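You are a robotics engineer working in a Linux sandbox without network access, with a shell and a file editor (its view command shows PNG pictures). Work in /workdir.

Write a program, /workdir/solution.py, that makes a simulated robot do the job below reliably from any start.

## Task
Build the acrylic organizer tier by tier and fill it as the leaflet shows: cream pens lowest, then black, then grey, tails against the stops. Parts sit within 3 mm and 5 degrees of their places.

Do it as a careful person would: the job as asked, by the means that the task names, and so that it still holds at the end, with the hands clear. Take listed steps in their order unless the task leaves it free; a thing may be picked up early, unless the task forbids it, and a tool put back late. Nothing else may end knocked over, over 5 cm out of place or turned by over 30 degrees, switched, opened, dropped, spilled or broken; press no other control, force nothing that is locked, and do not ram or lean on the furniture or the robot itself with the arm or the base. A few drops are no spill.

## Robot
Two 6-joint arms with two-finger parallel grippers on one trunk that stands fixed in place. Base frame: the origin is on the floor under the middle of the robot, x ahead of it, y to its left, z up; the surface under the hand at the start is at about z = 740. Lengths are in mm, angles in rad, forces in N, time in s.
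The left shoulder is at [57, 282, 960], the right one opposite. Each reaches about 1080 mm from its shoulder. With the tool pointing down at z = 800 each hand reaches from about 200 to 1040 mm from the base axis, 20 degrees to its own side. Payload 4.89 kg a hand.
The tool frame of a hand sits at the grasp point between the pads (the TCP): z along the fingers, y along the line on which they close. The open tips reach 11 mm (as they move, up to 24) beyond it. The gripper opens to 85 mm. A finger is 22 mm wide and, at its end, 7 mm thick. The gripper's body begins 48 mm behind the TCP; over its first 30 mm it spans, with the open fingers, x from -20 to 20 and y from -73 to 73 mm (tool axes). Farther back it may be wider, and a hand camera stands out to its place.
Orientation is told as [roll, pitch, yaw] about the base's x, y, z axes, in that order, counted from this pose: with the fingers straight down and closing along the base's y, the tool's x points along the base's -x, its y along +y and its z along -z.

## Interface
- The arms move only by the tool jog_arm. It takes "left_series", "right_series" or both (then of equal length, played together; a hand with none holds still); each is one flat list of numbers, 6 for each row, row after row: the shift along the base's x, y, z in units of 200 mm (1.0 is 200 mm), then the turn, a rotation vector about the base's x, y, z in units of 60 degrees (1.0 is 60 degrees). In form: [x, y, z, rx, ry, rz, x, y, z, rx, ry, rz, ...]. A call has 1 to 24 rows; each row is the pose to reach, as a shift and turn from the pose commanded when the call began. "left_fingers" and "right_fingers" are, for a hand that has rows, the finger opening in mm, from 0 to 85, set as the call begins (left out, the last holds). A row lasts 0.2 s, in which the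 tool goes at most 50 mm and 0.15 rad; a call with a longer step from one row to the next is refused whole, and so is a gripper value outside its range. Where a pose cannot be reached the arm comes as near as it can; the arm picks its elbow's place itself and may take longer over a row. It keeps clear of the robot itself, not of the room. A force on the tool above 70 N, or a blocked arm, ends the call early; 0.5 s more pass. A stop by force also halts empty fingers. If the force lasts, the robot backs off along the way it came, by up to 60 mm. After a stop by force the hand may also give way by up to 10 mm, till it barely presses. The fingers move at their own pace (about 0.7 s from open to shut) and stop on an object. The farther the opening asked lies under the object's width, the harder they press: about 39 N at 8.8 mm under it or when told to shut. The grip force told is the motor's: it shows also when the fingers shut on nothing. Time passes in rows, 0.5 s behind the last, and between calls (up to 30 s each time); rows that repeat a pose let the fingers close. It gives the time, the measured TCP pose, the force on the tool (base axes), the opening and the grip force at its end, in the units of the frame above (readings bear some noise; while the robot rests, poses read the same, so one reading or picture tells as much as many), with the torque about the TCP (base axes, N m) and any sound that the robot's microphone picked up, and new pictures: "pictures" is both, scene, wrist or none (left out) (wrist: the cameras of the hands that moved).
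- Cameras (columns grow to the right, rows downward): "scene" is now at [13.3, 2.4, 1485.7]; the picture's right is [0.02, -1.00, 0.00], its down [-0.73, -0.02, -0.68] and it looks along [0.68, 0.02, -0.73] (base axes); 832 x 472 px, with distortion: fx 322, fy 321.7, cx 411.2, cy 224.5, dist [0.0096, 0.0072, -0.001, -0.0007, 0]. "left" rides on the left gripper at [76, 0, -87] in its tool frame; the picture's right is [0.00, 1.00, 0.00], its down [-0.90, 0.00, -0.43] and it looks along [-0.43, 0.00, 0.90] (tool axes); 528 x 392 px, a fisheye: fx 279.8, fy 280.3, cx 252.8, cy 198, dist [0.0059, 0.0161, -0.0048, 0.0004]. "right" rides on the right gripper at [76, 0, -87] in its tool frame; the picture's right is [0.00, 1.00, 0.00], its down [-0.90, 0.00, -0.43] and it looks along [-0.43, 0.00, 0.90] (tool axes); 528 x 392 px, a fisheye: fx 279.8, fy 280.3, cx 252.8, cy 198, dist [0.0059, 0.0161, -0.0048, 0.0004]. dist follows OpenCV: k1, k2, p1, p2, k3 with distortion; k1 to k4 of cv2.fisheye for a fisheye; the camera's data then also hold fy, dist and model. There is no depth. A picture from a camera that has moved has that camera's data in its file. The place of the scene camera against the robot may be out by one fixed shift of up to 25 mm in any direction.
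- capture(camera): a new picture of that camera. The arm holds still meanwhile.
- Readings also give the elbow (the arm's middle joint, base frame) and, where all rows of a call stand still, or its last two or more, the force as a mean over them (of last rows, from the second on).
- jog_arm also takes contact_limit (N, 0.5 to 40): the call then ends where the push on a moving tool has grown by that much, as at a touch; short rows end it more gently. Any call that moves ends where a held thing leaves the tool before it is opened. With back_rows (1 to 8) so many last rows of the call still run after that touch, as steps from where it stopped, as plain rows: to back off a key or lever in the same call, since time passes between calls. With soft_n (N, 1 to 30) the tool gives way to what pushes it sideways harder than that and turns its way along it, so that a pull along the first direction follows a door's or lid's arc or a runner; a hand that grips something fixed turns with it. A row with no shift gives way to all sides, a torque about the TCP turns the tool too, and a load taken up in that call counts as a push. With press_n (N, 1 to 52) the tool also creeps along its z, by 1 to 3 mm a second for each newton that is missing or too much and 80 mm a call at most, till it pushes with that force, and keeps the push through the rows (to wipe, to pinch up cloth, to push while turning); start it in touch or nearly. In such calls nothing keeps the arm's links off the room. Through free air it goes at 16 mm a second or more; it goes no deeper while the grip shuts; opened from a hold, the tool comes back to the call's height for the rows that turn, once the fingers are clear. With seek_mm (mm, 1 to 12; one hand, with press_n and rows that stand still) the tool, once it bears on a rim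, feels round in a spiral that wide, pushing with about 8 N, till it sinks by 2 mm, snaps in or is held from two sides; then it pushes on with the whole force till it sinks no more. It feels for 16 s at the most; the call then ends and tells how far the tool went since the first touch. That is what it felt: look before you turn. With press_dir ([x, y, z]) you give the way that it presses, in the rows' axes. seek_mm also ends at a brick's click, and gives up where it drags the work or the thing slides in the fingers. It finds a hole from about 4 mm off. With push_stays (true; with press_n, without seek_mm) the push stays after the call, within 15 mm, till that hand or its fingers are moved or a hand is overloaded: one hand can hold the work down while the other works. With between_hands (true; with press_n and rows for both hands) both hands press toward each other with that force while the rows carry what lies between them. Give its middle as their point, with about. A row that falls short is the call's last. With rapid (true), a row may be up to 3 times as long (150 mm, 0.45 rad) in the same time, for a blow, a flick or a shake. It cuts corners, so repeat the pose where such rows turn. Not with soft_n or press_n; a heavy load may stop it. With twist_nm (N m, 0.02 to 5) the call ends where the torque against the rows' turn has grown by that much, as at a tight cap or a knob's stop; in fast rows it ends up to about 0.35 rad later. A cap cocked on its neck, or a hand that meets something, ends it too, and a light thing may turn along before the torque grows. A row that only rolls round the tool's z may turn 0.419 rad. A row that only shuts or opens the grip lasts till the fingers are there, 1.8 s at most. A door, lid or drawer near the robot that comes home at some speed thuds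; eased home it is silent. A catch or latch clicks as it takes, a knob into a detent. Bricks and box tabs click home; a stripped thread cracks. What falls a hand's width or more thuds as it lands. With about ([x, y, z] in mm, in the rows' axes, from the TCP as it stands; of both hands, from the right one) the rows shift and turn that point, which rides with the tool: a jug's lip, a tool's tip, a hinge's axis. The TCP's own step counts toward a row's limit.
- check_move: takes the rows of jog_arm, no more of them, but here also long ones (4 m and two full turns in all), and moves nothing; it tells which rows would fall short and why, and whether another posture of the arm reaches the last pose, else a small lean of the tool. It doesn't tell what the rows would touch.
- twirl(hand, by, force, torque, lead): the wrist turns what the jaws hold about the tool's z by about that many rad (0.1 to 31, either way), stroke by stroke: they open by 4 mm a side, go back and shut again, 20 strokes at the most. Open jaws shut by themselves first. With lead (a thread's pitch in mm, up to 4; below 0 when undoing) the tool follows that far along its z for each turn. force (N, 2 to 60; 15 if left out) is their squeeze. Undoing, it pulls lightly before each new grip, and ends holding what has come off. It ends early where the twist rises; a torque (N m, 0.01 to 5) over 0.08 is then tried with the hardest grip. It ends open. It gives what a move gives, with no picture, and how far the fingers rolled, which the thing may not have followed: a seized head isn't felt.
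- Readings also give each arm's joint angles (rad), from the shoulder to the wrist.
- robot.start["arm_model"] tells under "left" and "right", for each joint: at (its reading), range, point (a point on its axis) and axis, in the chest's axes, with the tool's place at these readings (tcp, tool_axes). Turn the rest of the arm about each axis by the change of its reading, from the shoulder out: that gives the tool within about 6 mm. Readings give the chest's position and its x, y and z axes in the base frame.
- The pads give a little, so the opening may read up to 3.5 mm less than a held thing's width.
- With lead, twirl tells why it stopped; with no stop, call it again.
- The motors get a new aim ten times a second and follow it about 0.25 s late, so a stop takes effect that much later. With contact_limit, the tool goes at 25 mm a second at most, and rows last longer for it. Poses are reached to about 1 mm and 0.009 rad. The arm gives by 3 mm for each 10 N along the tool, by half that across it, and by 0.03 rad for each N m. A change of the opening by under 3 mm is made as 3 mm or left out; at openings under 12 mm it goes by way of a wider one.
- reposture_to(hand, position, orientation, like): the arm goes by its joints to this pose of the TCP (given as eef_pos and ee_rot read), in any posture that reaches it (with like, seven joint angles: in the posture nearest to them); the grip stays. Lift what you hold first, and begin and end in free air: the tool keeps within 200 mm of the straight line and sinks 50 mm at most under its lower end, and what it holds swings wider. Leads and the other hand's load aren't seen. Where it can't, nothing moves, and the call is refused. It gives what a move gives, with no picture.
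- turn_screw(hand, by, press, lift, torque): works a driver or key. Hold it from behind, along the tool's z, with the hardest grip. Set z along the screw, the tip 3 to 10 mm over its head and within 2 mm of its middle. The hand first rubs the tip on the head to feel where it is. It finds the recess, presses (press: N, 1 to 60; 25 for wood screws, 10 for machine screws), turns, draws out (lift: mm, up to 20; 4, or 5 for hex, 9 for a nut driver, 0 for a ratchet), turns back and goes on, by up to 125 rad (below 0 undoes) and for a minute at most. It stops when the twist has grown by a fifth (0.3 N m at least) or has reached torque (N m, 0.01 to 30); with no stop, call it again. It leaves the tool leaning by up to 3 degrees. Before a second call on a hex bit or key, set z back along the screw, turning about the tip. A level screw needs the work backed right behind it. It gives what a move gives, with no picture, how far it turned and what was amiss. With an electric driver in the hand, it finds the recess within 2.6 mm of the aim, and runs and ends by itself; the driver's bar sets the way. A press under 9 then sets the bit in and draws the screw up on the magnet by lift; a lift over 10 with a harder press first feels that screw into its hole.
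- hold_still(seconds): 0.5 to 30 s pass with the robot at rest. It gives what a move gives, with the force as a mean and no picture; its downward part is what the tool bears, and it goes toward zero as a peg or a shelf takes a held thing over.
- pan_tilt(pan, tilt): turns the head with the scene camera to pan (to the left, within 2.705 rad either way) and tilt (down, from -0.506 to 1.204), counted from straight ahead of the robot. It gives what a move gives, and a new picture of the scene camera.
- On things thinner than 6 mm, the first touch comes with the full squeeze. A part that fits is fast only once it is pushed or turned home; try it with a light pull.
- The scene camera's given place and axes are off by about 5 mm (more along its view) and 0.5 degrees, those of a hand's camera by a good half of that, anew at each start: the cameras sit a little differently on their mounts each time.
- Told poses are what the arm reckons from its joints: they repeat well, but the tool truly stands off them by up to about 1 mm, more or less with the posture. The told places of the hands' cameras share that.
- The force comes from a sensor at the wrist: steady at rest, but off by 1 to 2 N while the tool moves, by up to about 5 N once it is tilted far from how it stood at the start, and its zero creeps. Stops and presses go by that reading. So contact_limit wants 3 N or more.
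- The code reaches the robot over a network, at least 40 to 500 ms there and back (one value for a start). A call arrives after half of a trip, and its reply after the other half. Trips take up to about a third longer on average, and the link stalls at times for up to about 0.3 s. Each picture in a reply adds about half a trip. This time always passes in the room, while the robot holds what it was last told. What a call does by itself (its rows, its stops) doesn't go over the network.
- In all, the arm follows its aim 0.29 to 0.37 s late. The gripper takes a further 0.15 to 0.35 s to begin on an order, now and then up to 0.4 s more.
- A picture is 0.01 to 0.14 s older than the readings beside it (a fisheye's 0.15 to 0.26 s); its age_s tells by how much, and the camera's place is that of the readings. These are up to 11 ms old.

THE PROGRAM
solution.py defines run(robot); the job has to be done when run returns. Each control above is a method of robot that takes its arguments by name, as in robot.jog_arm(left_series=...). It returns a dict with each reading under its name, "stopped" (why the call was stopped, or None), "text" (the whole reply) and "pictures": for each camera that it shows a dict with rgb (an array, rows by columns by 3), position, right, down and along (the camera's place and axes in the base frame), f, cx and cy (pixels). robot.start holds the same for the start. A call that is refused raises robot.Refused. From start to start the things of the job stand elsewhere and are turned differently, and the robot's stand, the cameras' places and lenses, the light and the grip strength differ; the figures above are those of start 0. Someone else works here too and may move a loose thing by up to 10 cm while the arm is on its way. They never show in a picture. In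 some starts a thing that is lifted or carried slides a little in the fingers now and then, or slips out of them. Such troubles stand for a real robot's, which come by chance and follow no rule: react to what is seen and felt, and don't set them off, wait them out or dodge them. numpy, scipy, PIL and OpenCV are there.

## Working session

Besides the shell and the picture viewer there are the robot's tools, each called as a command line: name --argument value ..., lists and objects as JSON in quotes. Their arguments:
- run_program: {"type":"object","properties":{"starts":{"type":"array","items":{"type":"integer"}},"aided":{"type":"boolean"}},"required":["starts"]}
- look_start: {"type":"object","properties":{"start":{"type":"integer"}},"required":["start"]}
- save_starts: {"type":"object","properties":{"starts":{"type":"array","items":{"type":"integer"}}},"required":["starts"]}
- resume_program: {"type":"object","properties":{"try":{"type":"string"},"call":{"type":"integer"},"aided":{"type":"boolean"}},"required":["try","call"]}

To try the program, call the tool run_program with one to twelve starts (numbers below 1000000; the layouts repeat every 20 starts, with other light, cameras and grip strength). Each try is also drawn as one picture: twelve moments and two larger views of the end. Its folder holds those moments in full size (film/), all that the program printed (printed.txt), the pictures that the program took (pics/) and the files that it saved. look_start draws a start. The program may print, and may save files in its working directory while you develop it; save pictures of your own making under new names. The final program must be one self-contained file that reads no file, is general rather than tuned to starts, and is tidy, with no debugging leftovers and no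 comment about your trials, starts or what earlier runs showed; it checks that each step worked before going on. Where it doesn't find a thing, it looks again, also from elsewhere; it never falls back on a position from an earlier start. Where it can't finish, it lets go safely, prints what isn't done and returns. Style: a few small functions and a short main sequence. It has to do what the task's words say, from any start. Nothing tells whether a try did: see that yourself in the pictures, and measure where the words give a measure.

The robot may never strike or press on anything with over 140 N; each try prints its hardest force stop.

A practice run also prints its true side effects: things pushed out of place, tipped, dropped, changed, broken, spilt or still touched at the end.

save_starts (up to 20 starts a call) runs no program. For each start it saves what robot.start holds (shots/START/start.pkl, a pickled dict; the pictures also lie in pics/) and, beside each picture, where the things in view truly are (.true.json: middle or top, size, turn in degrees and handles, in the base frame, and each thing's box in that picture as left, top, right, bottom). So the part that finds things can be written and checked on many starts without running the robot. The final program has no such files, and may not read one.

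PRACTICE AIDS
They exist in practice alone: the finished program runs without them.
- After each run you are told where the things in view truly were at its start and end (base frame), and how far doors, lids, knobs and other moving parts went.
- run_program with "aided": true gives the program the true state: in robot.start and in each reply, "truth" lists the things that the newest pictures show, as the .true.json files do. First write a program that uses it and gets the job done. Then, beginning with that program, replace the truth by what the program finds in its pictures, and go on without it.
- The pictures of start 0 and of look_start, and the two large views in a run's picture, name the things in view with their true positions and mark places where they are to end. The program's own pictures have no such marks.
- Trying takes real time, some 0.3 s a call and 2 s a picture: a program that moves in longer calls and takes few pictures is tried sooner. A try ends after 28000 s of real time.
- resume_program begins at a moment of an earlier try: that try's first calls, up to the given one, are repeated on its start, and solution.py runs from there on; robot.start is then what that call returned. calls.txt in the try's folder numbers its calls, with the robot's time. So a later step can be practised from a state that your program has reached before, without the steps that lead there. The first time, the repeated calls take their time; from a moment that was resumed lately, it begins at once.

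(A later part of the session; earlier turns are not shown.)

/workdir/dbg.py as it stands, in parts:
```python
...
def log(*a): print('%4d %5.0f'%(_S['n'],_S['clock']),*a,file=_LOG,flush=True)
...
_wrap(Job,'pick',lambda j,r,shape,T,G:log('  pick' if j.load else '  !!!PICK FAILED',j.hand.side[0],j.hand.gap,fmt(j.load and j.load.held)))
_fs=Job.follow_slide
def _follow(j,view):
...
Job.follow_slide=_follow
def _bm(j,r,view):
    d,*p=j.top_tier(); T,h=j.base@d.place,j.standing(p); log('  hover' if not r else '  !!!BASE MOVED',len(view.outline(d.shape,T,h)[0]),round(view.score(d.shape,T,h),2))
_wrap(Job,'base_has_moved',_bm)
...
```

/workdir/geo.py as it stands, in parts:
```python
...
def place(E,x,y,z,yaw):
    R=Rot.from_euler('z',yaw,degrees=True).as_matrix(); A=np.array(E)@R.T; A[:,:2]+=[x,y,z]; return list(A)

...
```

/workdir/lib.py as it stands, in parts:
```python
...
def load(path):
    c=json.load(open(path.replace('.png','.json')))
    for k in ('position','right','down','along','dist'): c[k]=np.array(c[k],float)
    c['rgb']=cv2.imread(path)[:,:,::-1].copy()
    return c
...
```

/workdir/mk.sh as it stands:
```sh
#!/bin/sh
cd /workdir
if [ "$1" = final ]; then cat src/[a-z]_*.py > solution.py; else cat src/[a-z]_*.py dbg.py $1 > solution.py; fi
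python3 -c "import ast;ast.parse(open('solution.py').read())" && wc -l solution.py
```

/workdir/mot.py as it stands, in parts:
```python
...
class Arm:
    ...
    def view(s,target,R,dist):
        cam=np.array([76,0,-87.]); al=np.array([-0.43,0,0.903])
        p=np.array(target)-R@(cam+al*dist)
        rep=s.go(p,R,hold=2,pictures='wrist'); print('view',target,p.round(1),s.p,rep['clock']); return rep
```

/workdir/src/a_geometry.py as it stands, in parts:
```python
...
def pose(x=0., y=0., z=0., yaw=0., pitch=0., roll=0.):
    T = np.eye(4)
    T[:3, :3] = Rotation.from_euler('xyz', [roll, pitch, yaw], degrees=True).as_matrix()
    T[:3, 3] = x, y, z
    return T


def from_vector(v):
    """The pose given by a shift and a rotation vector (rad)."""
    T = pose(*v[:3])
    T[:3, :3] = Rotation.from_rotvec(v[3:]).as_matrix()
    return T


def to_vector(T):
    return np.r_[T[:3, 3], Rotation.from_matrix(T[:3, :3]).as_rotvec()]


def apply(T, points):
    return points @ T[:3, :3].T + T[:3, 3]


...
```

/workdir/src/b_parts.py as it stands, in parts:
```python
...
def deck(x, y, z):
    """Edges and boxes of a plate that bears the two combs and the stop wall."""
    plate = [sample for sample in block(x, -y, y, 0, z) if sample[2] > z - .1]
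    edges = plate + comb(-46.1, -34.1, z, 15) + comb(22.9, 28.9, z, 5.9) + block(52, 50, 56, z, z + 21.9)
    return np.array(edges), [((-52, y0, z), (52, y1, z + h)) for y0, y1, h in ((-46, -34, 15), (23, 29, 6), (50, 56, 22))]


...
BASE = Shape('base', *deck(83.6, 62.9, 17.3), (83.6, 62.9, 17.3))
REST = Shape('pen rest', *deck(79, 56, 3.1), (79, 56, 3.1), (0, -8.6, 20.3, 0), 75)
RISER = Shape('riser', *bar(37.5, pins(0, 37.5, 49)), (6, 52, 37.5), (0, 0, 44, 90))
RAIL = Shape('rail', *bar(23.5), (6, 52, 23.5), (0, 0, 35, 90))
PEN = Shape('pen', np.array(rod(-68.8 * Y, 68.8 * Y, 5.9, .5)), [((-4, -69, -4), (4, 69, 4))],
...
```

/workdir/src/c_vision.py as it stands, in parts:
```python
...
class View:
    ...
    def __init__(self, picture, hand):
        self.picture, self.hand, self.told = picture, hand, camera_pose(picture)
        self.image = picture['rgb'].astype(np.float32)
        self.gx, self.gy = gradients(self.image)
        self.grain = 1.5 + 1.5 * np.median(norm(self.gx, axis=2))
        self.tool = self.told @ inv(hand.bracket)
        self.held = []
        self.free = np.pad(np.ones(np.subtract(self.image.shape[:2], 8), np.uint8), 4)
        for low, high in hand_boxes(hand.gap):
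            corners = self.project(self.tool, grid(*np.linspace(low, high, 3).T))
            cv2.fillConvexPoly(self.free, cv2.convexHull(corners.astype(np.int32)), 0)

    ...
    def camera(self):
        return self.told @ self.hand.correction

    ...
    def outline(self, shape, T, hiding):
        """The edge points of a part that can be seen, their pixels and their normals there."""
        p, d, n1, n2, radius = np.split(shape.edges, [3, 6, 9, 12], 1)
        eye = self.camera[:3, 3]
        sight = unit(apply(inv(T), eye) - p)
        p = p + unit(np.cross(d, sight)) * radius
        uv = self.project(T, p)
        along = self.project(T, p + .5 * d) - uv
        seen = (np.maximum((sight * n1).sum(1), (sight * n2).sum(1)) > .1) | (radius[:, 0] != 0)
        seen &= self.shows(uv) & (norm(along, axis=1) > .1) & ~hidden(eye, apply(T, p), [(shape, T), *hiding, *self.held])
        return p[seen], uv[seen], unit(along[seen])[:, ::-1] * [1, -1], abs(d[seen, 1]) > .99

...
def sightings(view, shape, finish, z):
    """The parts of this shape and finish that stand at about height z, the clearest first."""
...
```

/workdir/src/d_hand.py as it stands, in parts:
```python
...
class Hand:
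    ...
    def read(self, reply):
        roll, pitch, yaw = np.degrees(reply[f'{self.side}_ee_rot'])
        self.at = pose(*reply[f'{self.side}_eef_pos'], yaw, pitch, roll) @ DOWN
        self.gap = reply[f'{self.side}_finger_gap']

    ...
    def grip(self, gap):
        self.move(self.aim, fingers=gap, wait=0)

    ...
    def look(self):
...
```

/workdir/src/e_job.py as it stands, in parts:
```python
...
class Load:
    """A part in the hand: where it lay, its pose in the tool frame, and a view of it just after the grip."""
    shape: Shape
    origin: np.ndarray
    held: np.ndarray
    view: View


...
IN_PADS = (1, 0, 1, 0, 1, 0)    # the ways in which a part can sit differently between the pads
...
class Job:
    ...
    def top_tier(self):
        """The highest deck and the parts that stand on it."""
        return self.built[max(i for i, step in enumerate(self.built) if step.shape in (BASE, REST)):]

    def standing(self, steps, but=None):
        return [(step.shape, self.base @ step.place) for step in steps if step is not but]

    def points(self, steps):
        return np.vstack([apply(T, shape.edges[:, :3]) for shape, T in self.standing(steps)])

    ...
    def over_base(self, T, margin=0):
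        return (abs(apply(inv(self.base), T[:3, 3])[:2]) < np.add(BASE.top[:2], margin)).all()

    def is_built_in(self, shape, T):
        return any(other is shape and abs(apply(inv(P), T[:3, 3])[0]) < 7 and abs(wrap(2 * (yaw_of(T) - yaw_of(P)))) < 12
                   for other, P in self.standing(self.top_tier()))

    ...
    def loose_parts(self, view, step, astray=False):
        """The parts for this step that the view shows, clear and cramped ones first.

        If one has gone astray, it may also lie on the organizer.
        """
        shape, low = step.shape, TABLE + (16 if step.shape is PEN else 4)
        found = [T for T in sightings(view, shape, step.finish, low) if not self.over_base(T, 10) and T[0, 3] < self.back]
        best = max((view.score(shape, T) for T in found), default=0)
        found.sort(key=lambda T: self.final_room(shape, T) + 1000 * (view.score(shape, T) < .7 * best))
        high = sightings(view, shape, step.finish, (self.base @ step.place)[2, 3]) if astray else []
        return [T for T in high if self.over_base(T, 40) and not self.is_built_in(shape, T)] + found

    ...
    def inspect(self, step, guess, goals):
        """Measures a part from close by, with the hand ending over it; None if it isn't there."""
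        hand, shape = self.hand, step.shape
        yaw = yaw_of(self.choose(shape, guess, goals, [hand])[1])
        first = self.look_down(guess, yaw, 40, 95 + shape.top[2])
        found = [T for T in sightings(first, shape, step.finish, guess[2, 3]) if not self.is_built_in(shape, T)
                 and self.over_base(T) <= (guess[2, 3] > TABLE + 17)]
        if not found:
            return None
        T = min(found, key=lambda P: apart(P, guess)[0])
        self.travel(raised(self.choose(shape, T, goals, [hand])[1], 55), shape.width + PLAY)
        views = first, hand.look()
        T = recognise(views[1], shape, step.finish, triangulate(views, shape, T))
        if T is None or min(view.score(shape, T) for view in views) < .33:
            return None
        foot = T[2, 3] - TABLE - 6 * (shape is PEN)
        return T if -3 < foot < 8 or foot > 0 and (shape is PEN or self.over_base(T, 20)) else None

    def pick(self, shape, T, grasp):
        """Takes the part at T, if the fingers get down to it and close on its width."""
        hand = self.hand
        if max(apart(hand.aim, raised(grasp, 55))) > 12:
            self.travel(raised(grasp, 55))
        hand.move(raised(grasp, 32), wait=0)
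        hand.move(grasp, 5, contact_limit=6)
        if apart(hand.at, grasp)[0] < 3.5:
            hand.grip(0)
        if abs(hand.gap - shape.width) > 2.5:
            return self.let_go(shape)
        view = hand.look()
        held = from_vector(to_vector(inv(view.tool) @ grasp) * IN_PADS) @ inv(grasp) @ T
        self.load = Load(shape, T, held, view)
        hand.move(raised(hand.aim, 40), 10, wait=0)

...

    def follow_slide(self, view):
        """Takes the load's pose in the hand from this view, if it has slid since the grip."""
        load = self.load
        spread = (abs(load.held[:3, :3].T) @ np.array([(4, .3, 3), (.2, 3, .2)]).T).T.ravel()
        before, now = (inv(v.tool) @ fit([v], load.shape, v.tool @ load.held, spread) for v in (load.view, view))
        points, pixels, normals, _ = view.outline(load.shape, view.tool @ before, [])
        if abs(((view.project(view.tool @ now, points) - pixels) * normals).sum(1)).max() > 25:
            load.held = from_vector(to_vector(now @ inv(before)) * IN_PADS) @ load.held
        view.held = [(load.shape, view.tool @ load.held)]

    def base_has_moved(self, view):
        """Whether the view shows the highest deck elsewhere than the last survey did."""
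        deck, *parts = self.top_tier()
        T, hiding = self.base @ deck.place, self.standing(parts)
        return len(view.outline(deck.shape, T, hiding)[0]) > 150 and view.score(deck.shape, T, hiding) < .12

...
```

```bash
cd /workdir && cp -r src src_012 && python3 - <<'E'
p='src/b_parts.py'; s=open(p).read()
s=s.replace("(0, -8.6, 20.3, 0), 75)","(0, -8.6, 19.3, 0), 75)").replace("(0, 0, 44, 90))","(0, 0, 35, 90))") if False else s
s=s.replace("(6, 52, 23.5), (0, 0, 35, 90))","(6, 52, 23.5), (0, 0, 30, 90))").replace("(0, 0, 44, 90))","(0, 0, 34, 90))").replace("(0, -8.6, 20.3, 0), 75)","(0, -8.6, 19.3, 0), 75)")
open(p,'w').write(s)
p='src/e_job.py'; s=open(p).read()
a=s.index("    def follow_slide"); b=s.index("    def base_has_moved")
s=s[:a]+s[b:]
s=s.replace('''    """A part in the hand: where it lay, its pose in the tool frame, and a view of it just after the grip."""''','''    """A part in the hand: where it lay, and its pose in the tool frame."""''').replace("    held: np.ndarray\n    view: View\n","    held: np.ndarray\n")
s=s.replace("""        view = hand.look()
        held = from_vector(to_vector(inv(view.tool) @ grasp) * IN_PADS) @ inv(grasp) @ T
        self.load = Load(shape, T, held, view)
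""","""        missed_by = from_vector(to_vector(inv(hand.look().tool) @ grasp) * IN_PADS)
        self.load = Load(shape, T, missed_by @ inv(grasp) @ T)
""")
s=s.replace("""        view = hand.look()
        self.follow_slide(view)
        if self.base_has_moved(view):
""","""        if self.base_has_moved(hand.look()):
""")
s=s.replace("""        T, hiding = self.base @ deck.place, self.standing(parts)
""","""        T, hiding = self.base @ deck.place, [*self.standing(parts), (self.load.shape, view.tool @ self.load.held)]
""")
s=s.replace("""        found = [T for T in sightings(view, shape, step.finish, low) if not self.over_base(T, 10) and T[0, 3] < self.back]
""","""        found = [T for T in sightings(view, shape, step.finish, low) if not self.masks(view, shape, T) and T[0, 3] < self.back]
""")
s=s.replace("""    def is_built_in(""","""    def masks(self, view, shape, T):
        \"\"\"Whether the organizer stands before the part at T, or in its place.\"\"\"
        sight = np.linspace(apply(T, shape.top[2] * Z), view.camera[:3, 3], 60)
        return any(self.over_base(pose(*p), 10) for p in sight if p[2] < self.points(self.built)[:, 2].max() + 10)

    def is_built_in(""")
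s=s.replace("return T if -3 < foot < 8 or","return T if -4 < foot < 10 or")
open(p,'w').write(s)
p='src/c_vision.py'; s=open(p).read()
s=s.replace("        self.held = []\n","").replace("[(shape, T), *hiding, *self.held]","[(shape, T), *hiding]")
open(p,'w').write(s)
p='dbg.py'; s=open(p).read()
a=s.index("_fs=Job.follow_slide"); b=s.index("def _bm(")
s=s[:a]+s[b:]
s=s.replace("""    d,*p=j.top_tier(); T,h=j.base@d.place,j.standing(p); log(""","""    W=view.tool@j.load.held
    tr=[t for t in _S['truth'] or [] if norm(np.subtract(t['centre'],W[:3,3]))<35 and t['centre'][2]>W[2,3]-14]
    log('  inhand v',view.id,'px 0 true',[(np.round(apply(inv(W),np.array(t['centre'],float)),1).tolist(),t['tilt']) for t in tr])
    d,*p=j.top_tier(); T,h=j.base@d.place,j.standing(p)+[(j.load.shape,W)]; log(""")
open(p,'w').write(s)
E
sed -i 's/sight = np.linspace(apply(T, shape.top\[2\] \* Z), view.camera\[:3, 3\], 60)/sight, top = np.linspace(apply(T, shape.top[2] * Z), view.camera[:3, 3], 60), self.points(self.built)[:, 2].max()/; s/if p\[2\] < self.points(self.built)\[:, 2\].max() + 10)/if p[2] < top + 10)/' src/e_job.py
grep -n -A4 "def masks" src/e_job.py; python3 smoke.py | tail -2 && ./mk.sh
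```

```text
92:    def masks(self, view, shape, T):
93-        """Whether the organizer stands before the part at T, or in its place."""
94-        sight, top = np.linspace(apply(T, shape.top[2] * Z), view.camera[:3, 3], 60), self.points(self.built)[:, 2].max()
95-        return any(self.over_base(pose(*p), 10) for p in sight if p[2] < top + 10)
96-
undefined set() unused {'run', '__init__'}
attrs? set()
1003 solution.py
```

run_program --starts '[2015,2016,2017,2019,2006,2011,2100,2218,2303,2408,2509,2612]' --aided true

```text
start 2015: the program ran to its end; ended at 940 s after 487 calls; force stops 0; side effects: none; picture: runs/013_start2015/film.png
truly, at the start (base frame, mm): organizer base middle [620.0, -52.0, 760.0], turned 175.0 degrees; sign pen middle [472.0, -302.0, 756.0], turned 90.0 degrees; sign pen middle [628.0, -217.0, 756.0], turned -90.0 degrees; sign pen middle [629.0, -357.0, 756.0], turned 90.0 degrees; sign pen middle [472.0, -246.0, 756.0], turned 90.0 degrees; acrylic riser middle [467.0, 220.0, 769.0], turned -93.0 degrees; acrylic riser middle [602.0, 214.0, 769.0], turned -93.0 degrees; acrylic pen rest middle [472.0, 328.0, 757.0], turned -93.0 degrees; technical pen middle [472.0, -218.0, 756.0], turned 90.0 degrees; technical pen middle [628.0, -273.0, 756.0], turned 90.0 degrees; technical pen middle [473.0, -330.0, 756.0], turned -90.0 degrees; technical pen middle [628.0, -329.0, 756.0], turned 90.0 degrees; acrylic riser middle [465.0, 184.0, 769.0], turned -93.0 degrees; acrylic riser middle [601.0, 178.0, 769.0], turned -93.0 degrees; acrylic pen rest middle [608.0, 321.0, 757.0], turned -93.0 degrees; calligraphy pen middle [472.0, -274.0, 756.0], turned 90.0 degrees
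truly, at the end (base frame, mm): organizer base middle [621.0, -52.0, 760.0], turned 175.0 degrees; sign pen middle [611.0, -31.0, 777.0], turned -4.0 degrees; sign pen middle [662.0, -35.0, 777.0], turned -5.0 degrees; sign pen middle [584.0, -30.0, 776.0], turned -5.0 degrees; sign pen middle [636.0, -34.0, 776.0], turned -5.0 degrees; acrylic riser middle [552.0, -47.0, 825.0], turned -5.0 degrees; acrylic riser middle [552.0, -46.0, 783.0], turned -5.0 degrees; acrylic pen rest middle [619.0, -75.0, 861.0], turned 175.0 degrees; technical pen middle [662.0, -37.0, 818.0], turned -7.0 degrees; technical pen middle [636.0, -35.0, 818.0], turned -8.0 degrees; technical pen middle [611.0, -32.0, 818.0], turned 0.0 degrees; technical pen middle [584.0, -30.0, 818.0], turned -7.0 degrees; acrylic riser middle [691.0, -58.0, 825.0], turned -5.0 degrees; acrylic riser middle [691.0, -58.0, 783.0], turned -5.0 degrees; acrylic pen rest middle [622.0, -52.0, 809.0], turned 175.0 degrees; calligraphy pen middle [472.0, -274.0, 756.0], turned 90.0 degrees
Stopped: no loose acrylic pen rest was found.
Not done: acrylic pen rest at [ 0.  0. 98.] on the base.

start 2016: the program ran to its end; ended at 1117 s after 632 calls; force stops 0; side effects: none; picture: runs/013_start2016/film.png
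truly, at the start (base frame, mm): organizer base middle [644.0, 68.0, 760.0], turned -22.0 degrees; sign pen middle [561.0, -184.0, 756.0], turned 85.0 degrees; sign pen middle [724.0, -115.0, 756.0], turned -95.0 degrees; sign pen middle [711.0, -255.0, 756.0], turned 85.0 degrees; sign pen middle [566.0, -128.0, 756.0], turned 85.0 degrees; acrylic riser middle [558.0, 309.0, 769.0], turned -86.0 degrees; acrylic riser middle [694.0, 319.0, 769.0], turned -86.0 degrees; acrylic pen rest middle [551.0, 417.0, 757.0], turned -86.0 degrees; technical pen middle [569.0, -101.0, 756.0], turned 85.0 degrees; technical pen middle [719.0, -171.0, 756.0], turned 85.0 degrees; technical pen middle [559.0, -212.0, 756.0], turned -95.0 degrees; technical pen middle [714.0, -227.0, 756.0], turned 85.0 degrees; acrylic riser middle [561.0, 273.0, 769.0], turned -86.0 degrees; acrylic riser middle [696.0, 283.0, 769.0], turned -86.0 degrees; acrylic pen rest middle [686.0, 426.0, 757.0], turned -86.0 degrees; calligraphy pen middle [564.0, -156.0, 756.0], turned 85.0 degrees
truly, at the end (base frame, mm): organizer base middle [642.0, 69.0, 760.0], turned -22.0 degrees; sign pen middle [646.0, 47.0, 776.0], turned 159.0 degrees; sign pen middle [622.0, 54.0, 777.0], turned 159.0 degrees; sign pen middle [671.0, 37.0, 776.0], turned 157.0 degrees; sign pen middle [599.0, 66.0, 776.0], turned 160.0 degrees; acrylic riser middle [577.0, 95.0, 825.0], turned 158.0 degrees; acrylic riser middle [706.0, 43.0, 825.0], turned 158.0 degrees; acrylic pen rest middle [641.0, 69.0, 851.0], turned -22.0 degrees; technical pen middle [598.0, 66.0, 818.0], turned 157.0 degrees; technical pen middle [622.0, 56.0, 818.0], turned 159.0 degrees; technical pen middle [645.0, 46.0, 818.0], turned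 159.0 degrees; technical pen middle [670.0, 36.0, 818.0], turned 158.0 degrees; acrylic riser middle [706.0, 43.0, 783.0], turned 158.0 degrees; acrylic riser middle [577.0, 95.0, 783.0], turned 158.0 degrees; acrylic pen rest middle [641.0, 69.0, 809.0], turned -22.0 degrees; calligraphy pen middle [598.0, 65.0, 860.0], turned 158.0 degrees

start 2017: the program ran to its end; ended at 1236 s after 638 calls; force stops 0; side effects: none; picture: runs/013_start2017/film.png
truly, at the start (base frame, mm): organizer base middle [616.0, 74.0, 760.0], turned 137.0 degrees; sign pen middle [622.0, -187.0, 756.0], turned 90.0 degrees; sign pen middle [778.0, -103.0, 756.0], turned -90.0 degrees; sign pen middle [778.0, -243.0, 756.0], turned 90.0 degrees; sign pen middle [622.0, -131.0, 756.0], turned 90.0 degrees; acrylic riser middle [628.0, 308.0, 769.0], turned -86.0 degrees; acrylic riser middle [763.0, 318.0, 769.0], turned -86.0 degrees; acrylic pen rest middle [620.0, 416.0, 757.0], turned -86.0 degrees; technical pen middle [622.0, -103.0, 756.0], turned 90.0 degrees; technical pen middle [778.0, -159.0, 756.0], turned 90.0 degrees; technical pen middle [622.0, -215.0, 756.0], turned -90.0 degrees; technical pen middle [778.0, -215.0, 756.0], turned 90.0 degrees; acrylic riser middle [630.0, 272.0, 769.0], turned -86.0 degrees; acrylic riser middle [766.0, 282.0, 769.0], turned -86.0 degrees; acrylic pen rest middle [756.0, 426.0, 757.0], turned -86.0 degrees; calligraphy pen middle [622.0, -159.0, 756.0], turned 90.0 degrees
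truly, at the end (base frame, mm): organizer base middle [616.0, 74.0, 760.0], turned 137.0 degrees; sign pen middle [620.0, 97.0, 776.0], turned -43.0 degrees; sign pen middle [639.0, 79.0, 776.0], turned -43.0 degrees; sign pen middle [601.0, 115.0, 776.0], turned -44.0 degrees; sign pen middle [658.0, 61.0, 776.0], turned -44.0 degrees; acrylic riser middle [565.0, 122.0, 783.0], turned -43.0 degrees; acrylic riser middle [566.0, 122.0, 825.0], turned -43.0 degrees; acrylic pen rest middle [617.0, 74.0, 809.0], turned 137.0 degrees; technical pen middle [658.0, 61.0, 818.0], turned -44.0 degrees; technical pen middle [640.0, 79.0, 818.0], turned -41.0 degrees; technical pen middle [622.0, 97.0, 819.0], turned -41.0 degrees; technical pen middle [602.0, 114.0, 818.0], turned -43.0 degrees; acrylic riser middle [668.0, 26.0, 783.0], turned -43.0 degrees; acrylic riser middle [668.0, 26.0, 825.0], turned -43.0 degrees; acrylic pen rest middle [617.0, 74.0, 851.0], turned 137.0 degrees; calligraphy pen middle [659.0, 61.0, 860.0], turned -44.0 degrees

start 2019: the program ran to its end; ended at 1367 s after 629 calls; force stops 0; side effects: none; picture: runs/013_start2019/film.png
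truly, at the start (base frame, mm): organizer base middle [561.0, 198.0, 760.0], turned -172.0 degrees; sign pen middle [501.0, -100.0, 756.0], turned 89.0 degrees; sign pen middle [658.0, -17.0, 756.0], turned -91.0 degrees; sign pen middle [657.0, -157.0, 756.0], turned 89.0 degrees; sign pen middle [502.0, -44.0, 756.0], turned 89.0 degrees; acrylic riser middle [527.0, 417.0, 769.0], turned -90.0 degrees; acrylic riser middle [663.0, 417.0, 769.0], turned -90.0 degrees; acrylic pen rest middle [527.0, 525.0, 757.0], turned -90.0 degrees; technical pen middle [502.0, -16.0, 756.0], turned 89.0 degrees; technical pen middle [658.0, -73.0, 756.0], turned 89.0 degrees; technical pen middle [501.0, -128.0, 756.0], turned -91.0 degrees; technical pen middle [657.0, -129.0, 756.0], turned 89.0 degrees; acrylic riser middle [527.0, 381.0, 769.0], turned -90.0 degrees; acrylic riser middle [663.0, 381.0, 769.0], turned -90.0 degrees; acrylic pen rest middle [663.0, 525.0, 757.0], turned -90.0 degrees; calligraphy pen middle [502.0, -72.0, 756.0], turned 89.0 degrees
truly, at the end (base frame, mm): organizer base middle [564.0, 199.0, 760.0], turned -172.0 degrees; sign pen middle [574.0, 219.0, 776.0], turned 9.0 degrees; sign pen middle [549.0, 216.0, 776.0], turned 9.0 degrees; sign pen middle [523.0, 212.0, 776.0], turned 9.0 degrees; sign pen middle [601.0, 223.0, 776.0], turned 9.0 degrees; acrylic riser middle [634.0, 208.0, 825.0], turned 8.0 degrees; acrylic riser middle [495.0, 189.0, 825.0], turned 8.0 degrees; acrylic pen rest middle [565.0, 199.0, 851.0], turned -172.0 degrees; technical pen middle [600.0, 224.0, 818.0], turned 3.0 degrees; technical pen middle [574.0, 220.0, 818.0], turned 9.0 degrees; technical pen middle [549.0, 217.0, 819.0], turned 10.0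 degrees; technical pen middle [523.0, 213.0, 818.0], turned 7.0 degrees; acrylic riser middle [634.0, 208.0, 783.0], turned 8.0 degrees; acrylic riser middle [495.0, 189.0, 783.0], turned 8.0 degrees; acrylic pen rest middle [564.0, 199.0, 809.0], turned -172.0 degrees; calligraphy pen middle [602.0, 222.0, 860.0], turned 4.0 degrees

start 2006: the program ran to its end; ended at 1062 s after 614 calls; force stops 0; side effects: none; picture: runs/013_start2006/film.png
truly, at the start (base frame, mm): organizer base middle [568.0, 161.0, 760.0], turned -90.0 degrees; sign pen middle [498.0, -148.0, 756.0], turned 90.0 degrees; sign pen middle [654.0, -63.0, 756.0], turned -90.0 degrees; sign pen middle [655.0, -203.0, 756.0], turned 90.0 degrees; sign pen middle [498.0, -92.0, 756.0], turned 90.0 degrees; acrylic riser middle [527.0, 367.0, 769.0], turned -90.0 degrees; acrylic riser middle [663.0, 367.0, 769.0], turned -90.0 degrees; acrylic pen rest middle [527.0, 475.0, 757.0], turned -90.0 degrees; technical pen middle [498.0, -64.0, 756.0], turned 90.0 degrees; technical pen middle [654.0, -119.0, 756.0], turned 90.0 degrees; technical pen middle [499.0, -176.0, 756.0], turned -90.0 degrees; technical pen middle [655.0, -175.0, 756.0], turned 90.0 degrees; acrylic riser middle [527.0, 331.0, 769.0], turned -90.0 degrees; acrylic riser middle [663.0, 331.0, 769.0], turned -90.0 degrees; acrylic pen rest middle [663.0, 475.0, 757.0], turned -90.0 degrees; calligraphy pen middle [498.0, -120.0, 756.0], turned 90.0 degrees
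truly, at the end (base frame, mm): organizer base middle [568.0, 161.0, 760.0], turned -90.0 degrees; sign pen middle [549.0, 149.0, 776.0], turned 92.0 degrees; sign pen middle [548.0, 174.0, 776.0], turned 93.0 degrees; sign pen middle [549.0, 122.0, 776.0], turned 90.0 degrees; sign pen middle [549.0, 200.0, 776.0], turned 91.0 degrees; acrylic riser middle [568.0, 231.0, 825.0], turned -90.0 degrees; acrylic riser middle [568.0, 91.0, 825.0], turned 90.0 degrees; acrylic pen rest middle [568.0, 162.0, 851.0], turned -90.0 degrees; technical pen middle [549.0, 201.0, 818.0], turned 91.0 degrees; technical pen middle [548.0, 175.0, 818.0], turned 91.0 degrees; technical pen middle [547.0, 148.0, 819.0], turned 93.0 degrees; technical pen middle [549.0, 123.0, 818.0], turned 90.0 degrees; acrylic riser middle [567.0, 231.0, 783.0], turned -90.0 degrees; acrylic riser middle [568.0, 91.0, 783.0], turned 90.0 degrees; acrylic pen rest middle [567.0, 162.0, 809.0], turned -90.0 degrees; calligraphy pen middle [549.0, 200.0, 860.0], turned 87.0 degrees

start 2011: the program ran to its end; ended at 1060 s after 587 calls; force stops 0; side effects: none; picture: runs/013_start2011/film.png
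truly, at the start (base frame, mm): organizer base middle [571.0, 57.0, 760.0], turned 119.0 degrees; sign pen middle [470.0, -189.0, 756.0], turned 89.0 degrees; sign pen middle [627.0, -108.0, 756.0], turned -91.0 degrees; sign pen middle [625.0, -248.0, 756.0], turned 89.0 degrees; sign pen middle [470.0, -133.0, 756.0], turned 89.0 degrees; acrylic riser middle [473.0, 320.0, 769.0], turned -93.0 degrees; acrylic riser middle [609.0, 314.0, 769.0], turned -93.0 degrees; acrylic pen rest middle [478.0, 428.0, 757.0], turned -93.0 degrees; technical pen middle [471.0, -105.0, 756.0], turned 89.0 degrees; technical pen middle [626.0, -164.0, 756.0], turned 89.0 degrees; technical pen middle [469.0, -217.0, 756.0], turned -91.0 degrees; technical pen middle [625.0, -220.0, 756.0], turned 89.0 degrees; acrylic riser middle [472.0, 284.0, 769.0], turned -93.0 degrees; acrylic riser middle [607.0, 278.0, 769.0], turned -93.0 degrees; acrylic pen rest middle [614.0, 422.0, 757.0], turned -93.0 degrees; calligraphy pen middle [470.0, -161.0, 756.0], turned 89.0 degrees
truly, at the end (base frame, mm): organizer base middle [571.0, 56.0, 760.0], turned 119.0 degrees; sign pen middle [581.0, 76.0, 776.0], turned -58.0 degrees; sign pen middle [594.0, 54.0, 776.0], turned -61.0 degrees; sign pen middle [570.0, 101.0, 777.0], turned -61.0 degrees; sign pen middle [606.0, 31.0, 776.0], turned -60.0 degrees; acrylic riser middle [606.0, -5.0, 825.0], turned -61.0 degrees; acrylic riser middle [537.0, 117.0, 783.0], turned -61.0 degrees; acrylic pen rest middle [572.0, 55.0, 851.0], turned 120.0 degrees; technical pen middle [608.0, 31.0, 818.0], turned -59.0 degrees; technical pen middle [594.0, 53.0, 818.0], turned -59.0 degrees; technical pen middle [569.0, 99.0, 818.0], turned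 -61.0 degrees; technical pen middle [583.0, 76.0, 818.0], turned -60.0 degrees; acrylic riser middle [537.0, 116.0, 825.0], turned -61.0 degrees; acrylic riser middle [606.0, -5.0, 783.0], turned -61.0 degrees; acrylic pen rest middle [572.0, 56.0, 809.0], turned 119.0 degrees; calligraphy pen middle [607.0, 30.0, 860.0], turned -59.0 degrees

start 2100: the program ran to its end; ended at 1294 s after 652 calls; force stops 0; side effects: none; picture: runs/013_start2100/film.png
truly, at the start (base frame, mm): organizer base middle [698.0, 79.0, 760.0], turned -180.0 degrees; sign pen middle [610.0, -243.0, 756.0], turned 92.0 degrees; sign pen middle [762.0, -153.0, 756.0], turned -88.0 degrees; sign pen middle [768.0, -293.0, 756.0], turned 92.0 degrees; sign pen middle [607.0, -187.0, 756.0], turned 92.0 degrees; acrylic riser middle [613.0, 272.0, 769.0], turned -91.0 degrees; acrylic riser middle [749.0, 269.0, 769.0], turned -91.0 degrees; acrylic pen rest middle [616.0, 380.0, 757.0], turned -91.0 degrees; technical pen middle [606.0, -159.0, 756.0], turned 92.0 degrees; technical pen middle [764.0, -209.0, 756.0], turned 92.0 degrees; technical pen middle [611.0, -271.0, 756.0], turned -88.0 degrees; technical pen middle [767.0, -265.0, 756.0], turned 92.0 degrees; acrylic riser middle [612.0, 236.0, 769.0], turned -91.0 degrees; acrylic riser middle [748.0, 233.0, 769.0], turned -91.0 degrees; acrylic pen rest middle [752.0, 377.0, 757.0], turned -91.0 degrees; calligraphy pen middle [609.0, -215.0, 756.0], turned 92.0 degrees
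truly, at the end (base frame, mm): organizer base middle [700.0, 79.0, 760.0], turned 180.0 degrees; sign pen middle [688.0, 98.0, 776.0], turned -1.0 degrees; sign pen middle [740.0, 98.0, 776.0], turned -2.0 degrees; sign pen middle [661.0, 98.0, 776.0], turned -1.0 degrees; sign pen middle [713.0, 99.0, 776.0], turned 0.0 degrees; acrylic riser middle [631.0, 79.0, 825.0], turned 0.0 degrees; acrylic riser middle [771.0, 79.0, 825.0], turned 0.0 degrees; acrylic pen rest middle [701.0, 78.0, 851.0], turned -180.0 degrees; technical pen middle [740.0, 98.0, 818.0], turned 1.0 degrees; technical pen middle [714.0, 98.0, 818.0], turned 2.0 degrees; technical pen middle [662.0, 97.0, 818.0], turned 0.0 degrees; technical pen middle [688.0, 98.0, 818.0], turned 0.0 degrees; acrylic riser middle [771.0, 79.0, 783.0], turned 0.0 degrees; acrylic riser middle [630.0, 79.0, 783.0], turned 0.0 degrees; acrylic pen rest middle [701.0, 79.0, 809.0], turned -180.0 degrees; calligraphy pen middle [740.0, 98.0, 860.0], turned 0.0 degrees

start 2218: the program ran to its end; ended at 1231 s after 676 calls; force stops 0; side effects: none; picture: runs/013_start2218/film.png
truly, at the start (base frame, mm): organizer base middle [695.0, 167.0, 760.0], turned 149.0 degrees; sign pen middle [549.0, -123.0, 756.0], turned 90.0 degrees; sign pen middle [705.0, -41.0, 756.0], turned -90.0 degrees; sign pen middle [704.0, -181.0, 756.0], turned 90.0 degrees; sign pen middle [549.0, -67.0, 756.0], turned 90.0 degrees; acrylic riser middle [556.0, 417.0, 769.0], turned -94.0 degrees; acrylic riser middle [692.0, 409.0, 769.0], turned -94.0 degrees; acrylic pen rest middle [563.0, 525.0, 757.0], turned -94.0 degrees; technical pen middle [549.0, -39.0, 756.0], turned 90.0 degrees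; technical pen middle [705.0, -97.0, 756.0], turned 90.0 degrees; technical pen middle [549.0, -151.0, 756.0], turned -90.0 degrees; technical pen middle [705.0, -153.0, 756.0], turned 90.0 degrees; acrylic riser middle [554.0, 381.0, 769.0], turned -94.0 degrees; acrylic riser middle [690.0, 373.0, 769.0], turned -94.0 degrees; acrylic pen rest middle [699.0, 516.0, 757.0], turned -94.0 degrees; calligraphy pen middle [549.0, -95.0, 756.0], turned 90.0 degrees
truly, at the end (base frame, mm): organizer base middle [697.0, 166.0, 760.0], turned 149.0 degrees; sign pen middle [673.0, 203.0, 776.0], turned -31.0 degrees; sign pen middle [740.0, 163.0, 776.0], turned -30.0 degrees; sign pen middle [695.0, 188.0, 776.0], turned -31.0 degrees; sign pen middle [717.0, 175.0, 776.0], turned -28.0 degrees; acrylic riser middle [637.0, 201.0, 825.0], turned -30.0 degrees; acrylic riser middle [637.0, 202.0, 783.0], turned -30.0 degrees; acrylic pen rest middle [697.0, 166.0, 851.0], turned 150.0 degrees; technical pen middle [718.0, 176.0, 818.0], turned -28.0 degrees; technical pen middle [740.0, 163.0, 818.0], turned -32.0 degrees; technical pen middle [674.0, 204.0, 818.0], turned -31.0 degrees; technical pen middle [696.0, 189.0, 818.0], turned -30.0 degrees; acrylic riser middle [758.0, 131.0, 825.0], turned -31.0 degrees; acrylic riser middle [757.0, 131.0, 783.0], turned -31.0 degrees; acrylic pen rest middle [697.0, 167.0, 809.0], turned 149.0 degrees; calligraphy pen middle [696.0, 188.0, 860.0], turned -29.0 degrees

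start 2303: the program ran to its end; ended at 1398 s after 712 calls; force stops 0; side effects: none; picture: runs/013_start2303/film.png
truly, at the start (base frame, mm): organizer base middle [476.0, 123.0, 760.0], turned -76.0 degrees; sign pen middle [452.0, -169.0, 756.0], turned 86.0 degrees; sign pen middle [613.0, -96.0, 756.0], turned -94.0 degrees; sign pen middle [603.0, -236.0, 756.0], turned 86.0 degrees; sign pen middle [456.0, -113.0, 756.0], turned 86.0 degrees; acrylic riser middle [456.0, 377.0, 769.0], turned -95.0 degrees; acrylic riser middle [591.0, 364.0, 769.0], turned -95.0 degrees; acrylic pen rest middle [465.0, 484.0, 757.0], turned -95.0 degrees; technical pen middle [458.0, -85.0, 756.0], turned 86.0 degrees; technical pen middle [609.0, -152.0, 756.0], turned 86.0 degrees; technical pen middle [450.0, -197.0, 756.0], turned -94.0 degrees; technical pen middle [605.0, -208.0, 756.0], turned 86.0 degrees; acrylic riser middle [452.0, 341.0, 769.0], turned -95.0 degrees; acrylic riser middle [588.0, 329.0, 769.0], turned -95.0 degrees; acrylic pen rest middle [601.0, 472.0, 757.0], turned -95.0 degrees; calligraphy pen middle [454.0, -141.0, 756.0], turned 86.0 degrees
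truly, at the end (base frame, mm): organizer base middle [474.0, 124.0, 760.0], turned -76.0 degrees; sign pen middle [453.0, 133.0, 776.0], turned 105.0 degrees; sign pen middle [459.0, 108.0, 776.0], turned 104.0 degrees; sign pen middle [465.0, 82.0, 776.0], turned 104.0 degrees; sign pen middle [447.0, 158.0, 776.0], turned 104.0 degrees; acrylic riser middle [458.0, 193.0, 825.0], turned 104.0 degrees; acrylic riser middle [491.0, 57.0, 825.0], turned 104.0 degrees; acrylic pen rest middle [474.0, 125.0, 851.0], turned -77.0 degrees; technical pen middle [447.0, 159.0, 818.0], turned 102.0 degrees; technical pen middle [452.0, 134.0, 818.0], turned 105.0 degrees; technical pen middle [457.0, 108.0, 819.0], turned 106.0 degrees; technical pen middle [464.0, 83.0, 819.0], turned 105.0 degrees; acrylic riser middle [457.0, 193.0, 783.0], turned 104.0 degrees; acrylic riser middle [491.0, 57.0, 783.0], turned 104.0 degrees; acrylic pen rest middle [475.0, 125.0, 809.0], turned -76.0 degrees; calligraphy pen middle [447.0, 159.0, 860.0], turned 106.0 degrees

start 2408: the program ran to its end; ended at 1146 s after 627 calls; force stops 0; side effects: none; picture: runs/013_start2408/film.png
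truly, at the start (base frame, mm): organizer base middle [566.0, -19.0, 760.0], turned -175.0 degrees; sign pen middle [512.0, -312.0, 756.0], turned 89.0 degrees; sign pen middle [670.0, -232.0, 756.0], turned -91.0 degrees; sign pen middle [667.0, -371.0, 756.0], turned 89.0 degrees; sign pen middle [513.0, -256.0, 756.0], turned 89.0 degrees; acrylic riser middle [531.0, 218.0, 769.0], turned -91.0 degrees; acrylic riser middle [667.0, 216.0, 769.0], turned -91.0 degrees; acrylic pen rest middle [533.0, 326.0, 757.0], turned -91.0 degrees; technical pen middle [514.0, -228.0, 756.0], turned 89.0 degrees; technical pen middle [669.0, -288.0, 756.0], turned 89.0 degrees; technical pen middle [512.0, -340.0, 756.0], turned -91.0 degrees; technical pen middle [668.0, -343.0, 756.0], turned 89.0 degrees; acrylic riser middle [531.0, 182.0, 769.0], turned -91.0 degrees; acrylic riser middle [667.0, 180.0, 769.0], turned -91.0 degrees; acrylic pen rest middle [669.0, 324.0, 757.0], turned -91.0 degrees; calligraphy pen middle [513.0, -284.0, 756.0], turned 89.0 degrees
truly, at the end (base frame, mm): organizer base middle [567.0, -19.0, 760.0], turned -175.0 degrees; sign pen middle [578.0, 0.0, 776.0], turned 5.0 degrees; sign pen middle [552.0, -1.0, 776.0], turned 5.0 degrees; sign pen middle [526.0, -4.0, 776.0], turned 5.0 degrees; sign pen middle [604.0, 3.0, 776.0], turned 5.0 degrees; acrylic riser middle [637.0, -13.0, 825.0], turned 4.0 degrees; acrylic riser middle [497.0, -24.0, 825.0], turned 5.0 degrees; acrylic pen rest middle [567.0, -19.0, 851.0], turned -176.0 degrees; technical pen middle [605.0, 3.0, 818.0], turned 6.0 degrees; technical pen middle [578.0, 1.0, 818.0], turned 7.0 degrees; technical pen middle [553.0, 0.0, 819.0], turned 7.0 degrees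; technical pen middle [526.0, -4.0, 818.0], turned 5.0 degrees; acrylic riser middle [637.0, -13.0, 783.0], turned 5.0 degrees; acrylic riser middle [497.0, -24.0, 783.0], turned 5.0 degrees; acrylic pen rest middle [567.0, -19.0, 809.0], turned -175.0 degrees; calligraphy pen middle [604.0, 2.0, 860.0], turned 4.0 degrees

start 2509: the program ran to its end; ended at 1256 s after 650 calls; force stops 0; side effects: none; picture: runs/013_start2509/film.png
truly, at the start (base frame, mm): organizer base middle [562.0, 151.0, 760.0], turned -105.0 degrees; sign pen middle [409.0, -196.0, 756.0], turned 97.0 degrees; sign pen middle [554.0, -94.0, 756.0], turned -83.0 degrees; sign pen middle [571.0, -233.0, 756.0], turned 97.0 degrees; sign pen middle [403.0, -140.0, 756.0], turned 97.0 degrees; acrylic riser middle [427.0, 367.0, 769.0], turned -90.0 degrees; acrylic riser middle [563.0, 367.0, 769.0], turned -90.0 degrees; acrylic pen rest middle [427.0, 475.0, 757.0], turned -90.0 degrees; technical pen middle [399.0, -112.0, 756.0], turned 97.0 degrees; technical pen middle [561.0, -150.0, 756.0], turned 97.0 degrees; technical pen middle [413.0, -224.0, 756.0], turned -83.0 degrees; technical pen middle [568.0, -205.0, 756.0], turned 97.0 degrees; acrylic riser middle [427.0, 331.0, 769.0], turned -90.0 degrees; acrylic riser middle [563.0, 331.0, 769.0], turned -90.0 degrees; acrylic pen rest middle [563.0, 475.0, 757.0], turned -90.0 degrees; calligraphy pen middle [406.0, -168.0, 756.0], turned 97.0 degrees
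truly, at the end (base frame, mm): organizer base middle [562.0, 152.0, 760.0], turned -105.0 degrees; sign pen middle [554.0, 194.0, 776.0], turned 76.0 degrees; sign pen middle [546.0, 170.0, 777.0], turned 75.0 degrees; sign pen middle [534.0, 118.0, 776.0], turned 76.0 degrees; sign pen middle [541.0, 144.0, 776.0], turned 76.0 degrees; acrylic riser middle [545.0, 85.0, 825.0], turned -105.0 degrees; acrylic riser middle [545.0, 84.0, 783.0], turned -105.0 degrees; acrylic pen rest middle [563.0, 152.0, 851.0], turned -105.0 degrees; technical pen middle [554.0, 194.0, 818.0], turned 74.0 degrees; technical pen middle [548.0, 169.0, 818.0], turned 76.0 degrees; technical pen middle [534.0, 119.0, 818.0], turned 76.0 degrees; technical pen middle [542.0, 144.0, 818.0], turned 76.0 degrees; acrylic riser middle [581.0, 220.0, 825.0], turned -105.0 degrees; acrylic riser middle [580.0, 220.0, 783.0], turned -105.0 degrees; acrylic pen rest middle [563.0, 151.0, 809.0], turned -105.0 degrees; calligraphy pen middle [542.0, 144.0, 860.0], turned 78.0 degrees

start 2612: the program ran to its end; ended at 1236 s after 581 calls; force stops 0; side effects: none; picture: runs/013_start2612/film.png
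truly, at the start (base frame, mm): organizer base middle [539.0, 38.0, 760.0], turned 19.0 degrees; sign pen middle [472.0, -195.0, 756.0], turned 90.0 degrees; sign pen middle [628.0, -112.0, 756.0], turned -90.0 degrees; sign pen middle [627.0, -252.0, 756.0], turned 90.0 degrees; sign pen middle [472.0, -139.0, 756.0], turned 90.0 degrees; acrylic riser middle [449.0, 309.0, 769.0], turned -96.0 degrees; acrylic riser middle [585.0, 295.0, 769.0], turned -96.0 degrees; acrylic pen rest middle [461.0, 417.0, 757.0], turned -96.0 degrees; technical pen middle [472.0, -111.0, 756.0], turned 90.0 degrees; technical pen middle [628.0, -168.0, 756.0], turned 90.0 degrees; technical pen middle [472.0, -223.0, 756.0], turned -90.0 degrees; technical pen middle [628.0, -224.0, 756.0], turned 90.0 degrees; acrylic riser middle [446.0, 273.0, 769.0], turned -96.0 degrees; acrylic riser middle [581.0, 259.0, 769.0], turned -96.0 degrees; acrylic pen rest middle [596.0, 402.0, 757.0], turned -96.0 degrees; calligraphy pen middle [472.0, -167.0, 756.0], turned 90.0 degrees
truly, at the end (base frame, mm): organizer base middle [539.0, 38.0, 760.0], turned 19.0 degrees; sign pen middle [532.0, 14.0, 777.0], turned -162.0 degrees; sign pen middle [557.0, 23.0, 776.0], turned -159.0 degrees; sign pen middle [582.0, 31.0, 777.0], turned -161.0 degrees; sign pen middle [508.0, 6.0, 776.0], turned -161.0 degrees; acrylic riser middle [604.0, 59.0, 825.0], turned -161.0 degrees; acrylic riser middle [605.0, 60.0, 783.0], turned -161.0 degrees; acrylic pen rest middle [538.0, 36.0, 851.0], turned 19.0 degrees; technical pen middle [507.0, 6.0, 818.0], turned -162.0 degrees; technical pen middle [532.0, 13.0, 819.0], turned -158.0 degrees; technical pen middle [556.0, 22.0, 818.0], turned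 -157.0 degrees; technical pen middle [581.0, 30.0, 819.0], turned -161.0 degrees; acrylic riser middle [472.0, 14.0, 825.0], turned -161.0 degrees; acrylic riser middle [472.0, 15.0, 783.0], turned -161.0 degrees; acrylic pen rest middle [538.0, 37.0, 809.0], turned 19.0 degrees; calligraphy pen middle [507.0, 5.0, 860.0], turned -161.0 degrees
```

```bash
cd /workdir && python3 summ.py 013 | cut -c1-150; grep -h -B1 -A8 "STEP 13" runs/013_start2015/log.txt | head -30 | cut -c1-200; grep -h TRUTH runs/013_*/log.txt | awk -F'[][,]' '$4<772' | cut -c1-100
```

```text
== 013_start2006 installs 20 [' 1062 END real 1495']
    319 s9 slide pen px 0 true (1.3, -0.9, 2.5) tilt 83
   final off: []
== 013_start2011 installs 20 [' 1060 END real 1474']
    263 s8 slide pen px 0 true (0.2, 1.0, 3.5) tilt 84
    326 s10 slide pen px 0 true (0.3, 0.5, 3.8) tilt 83
    440 s14 slide pen px 0 true (0.1, 2.1, 2.9) tilt 81
   final off: []
== 013_start2015 installs 15 ['  940 END real 1562']
    114 s3 !!!REJECT 612.4 -6.2 775.7 8.0 0.7 164.7
    190 s5 slide riser px 0 true (1.0, 1.4, -4.6) tilt 0
    195 s5 seat 0.8 -0.4 5.3 -0.3 0.0 0.2 12.1 stops 2
    292 s9 !!!REJECT 628.8 -327.9 756.0 -0.0 0.0 -89.5
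    307 s9 slide pen px 0 true (-0.1, 0.6, 3.8) tilt 84
    333 s10 slide pen px 0 true (-1.4, 1.6, 2.2) tilt 84
    418 s13 slide pen rest px 0 true (1.0, 0.5, -4.6) tilt 1
    433 s13 STOP !!!stopped in row 2 (left hand): the held thing left the tool; the commanded pose is now the measured one
    435 s13 !!!SEAT FAILED -0.4 -1.1 29.6 0.2 0.1 0.2 12.3 stops 7
    480 s13 STOP !!!stopped in row 11 (left hand): the arm was blocked; the commanded pose is now the measured one [645.4,
    482 s13 STOP !!!stopped in row 4 (left hand): the arm was blocked (forearm on something outside); the commanded pose i
    484 s13 STOP !!!stopped in row 2 (left hand): the arm was blocked; the commanded pose is now the measured one [576.8, 
    485 s13 PRINT Stopped: no loose acrylic pen rest was found.
   NOT DONE 7
   final off: [('call', 129.1, 234.1, 16.0, -85.0, 90.0), ('rest', -0.0, 23.1, 121.0, 0.0, 10.0)]
== 013_start2016 installs 21 [' 1117 END real 1593']
    175 s5 STOP !!!stopped in row 5 (left hand): the held thing left the tool; the commanded pose is now the measured one
    178 s5 !!!SEAT FAILED 0.3 -0.4 28.1 -0.0 -0.2 -0.1 0.0 stops 1
    224 s6 slide pen rest px 0 true (-0.6, -0.2, -2.9) tilt 1
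    268 s6 seat -2.2 -0.4 5.5 -0.1 0.1 -0.2 74.8 stops 15
    348 s9 slide pen px 0 true (1.6, -0.4, 3.3) tilt 84
   final off: []
== 013_start2017 installs 21 [' 1235 END real 1562']
    187 s4 seat 0.3 0.3 1.3 -0.5 0.2 0.2 12.0 stops 3
    427 s13 !!!BASE MOVED 487 0.09
    427 s13 !!!SEAT FAILED -0.8 0.6 28.4 0.1 -0.2 0.3 74.8 stops 0
    628 s19 seat 0.1 0.8 2.1 0.1 0.1 -0.2 12.0 stops 2
   final off: []
== 013_start2019 installs 21 [' 1366 END real 1609']
    541 s17 !!!SITS NOT 15 pen 0.0 -2.8 0.6 0.4 0.0 -0.1 [0.75, 0.45]
   final off: [('call', -40.8, -17.5, 120.0, 176.0, 82.0)]
== 013_start2100 installs 20 [' 1294 END real 1586']
    169 s3 slide pen px 0 true (1.0, 0.0, 4.0) tilt 83
    407 s11 seat -0.6 -1.4 0.3 0.1 -0.4 0.0 12.1 stops 5
    450 s12 seat 0.6 -1.2 0.7 -0.3 -0.1 0.3 12.1 stops 7
   final off: []
== 013_start2218 installs 21 [' 1230 END real 1588']
    213 s5 seat 0.2 0.2 1.5 -0.3 -0.1 0.3 12.2 stops 2
    232 s6 STOP !!!stopped in row 5 (left hand): the held thing left the tool; the commanded pose is now the measured one
    236 s6 !!!SEAT FAILED 0.0 0.5 27.9 0.1 -0.2 -0.1 0.0 stops 1
    258 s6 slide pen rest px 0 true (1.1, -0.0, -5.1) tilt 1
    278 s6 seat 1.2 -0.6 7.6 -0.5 0.0 -0.2 74.9 stops 7
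    416 s11 slide riser px 0 true (0.9, 0.4, -2.5) tilt 0
    458 s12 seat 0.8 0.0 0.0 -0.1 0.1 0.5 12.2 stops 6
    666 s19 seat 0.4 -0.2 -0.1 -0.0 0.0 0.6 12.2 stops 5
   final off: []
== 013_start2303 installs 21 [' 1398 END real 1627']
    184 s5 slide riser px 0 true (0.6, -0.1, -4.0) tilt 0
    244 s5 !!!SEAT FAILED 0.6 -0.6 23.1 -0.2 -0.4 0.4 12.1 stops 20
    271 s5 slide riser px 0 true (-28.4, -17.2, -34.5) tilt 82
    297 s6 slide pen rest px 0 true (1.2, 1.0, -6.7) tilt 1
    335 s6 seat -1.7 1.0 10.1 -0.0 -0.6 0.1 74.9 stops 13
   final off: []
== 013_start2408 installs 21 [' 1146 END real 1588']
    338 s10 !!!BASE MOVED 365 0.1
    338 s10 !!!SEAT FAILED -0.4 -4.0 27.3 0.1 0.1 0.3 11.9 stops 0
   final off: []
== 013_start2509 installs 20 [' 1255 END real 1610']
    118 s2 !!!REJECT 543.5 168.6 776.4 8.0 0.9 -118.6
    120 s2 !!!REJECT 553.6 194.0 776.3 -0.0 -0.0 -111.3
    166 s3 slide pen px 0 true (-1.2, 2.6, 0.4) tilt 81
    312 s8 slide pen px 0 true (-0.9, 1.9, 2.7) tilt 80
    338 s9 slide pen px 0 true (-1.3, 3.4, 10.1) tilt 73
    364 s10 slide pen px 0 true (-1.1, 0.1, 2.8) tilt 82
    397 s11 slide riser px 0 true (-0.5, -1.0, -2.9) tilt 0
    532 s16 slide pen px 0 true (-1.5, 1.3, 3.4) tilt 81
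    602 s19 NOTE left hand out of reach, approached as far as the arm can row 18 (row 18: the arm would meet the robot's b
    604 s19 NOTE left hand out of reach, approached as far as the arm can row 1 (row 1: the arm would meet the robot's bod
    605 s19 !!!REJECT 241.8 465.9 744.0 -0.0 -0.0 90.1
    640 s19 seat 0.8 -1.7 4.5 -0.2 0.3 -0.2 12.0 stops 7
   final off: [('tech', 12.9, -17.2, 78.0, -179.0, 82.0), ('call', 12.9, -17.2, 120.0, -177.0, 82.0)]
== 013_start2612 installs 20 [' 1236 END real 1555']
    388 s13 !!!REJECT 461.6 415.3 744.0 0.0 -0.0 -96.3
   final off: []
 402   710   sits 12 riser 0.0 1.0 1.3 0.4 -0.5 0.6 [0.81, 0.65]
 402   710 STEP 13 acrylic pen rest real 1066
 404   714   loose v 116 l  [(472, 328, 743, 0.59)]
 409   723   tri v [117, 118] 473.1 328.1 744.2 0.3 -0.0 -92.6 [0.7, 0.72]
 414   730   pick l 74.8 -0.3 8.6 18.9 -179.7 -0.1 -180.0
 418   737       TRUTH acrylic pen rest [623.0, -53.0, 874.0] 175.0 1
 418   737   inhand v 120 px 0 true [([1.0, 0.5, 7.4], 1)]
 418   737   hover 477 0.39
 420   742    STOP touch [622.9, -43.7, 862.5] 74.8 [-0.8, 0.1, 2.5]
 423   746    STOP touch [623.3, -43.8, 863.9] 74.8 [-0.7, -0.3, 0.2]
--
 440   767   sits 12 riser 0.5 -0.2 -1.5 -0.1 0.5 0.0 [0.67, 0.36]
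 440   767 STEP 13 acrylic pen rest real 1110
 443   774   loose v 123 l astray []
 445   780   loose v 124 l astray []
 447   788   loose v 125 l astray []
 450   801   loose v 126 r astray []
 452   810   loose v 127 r astray []
 454   818   loose v 128 r astray []
 457   830   loose v 129 l astray []
 460   841   loose v 130 r astray []
 388   833       TRUTH acrylic pen rest [521.0, 350.0, 757.0] -95.0 0
```

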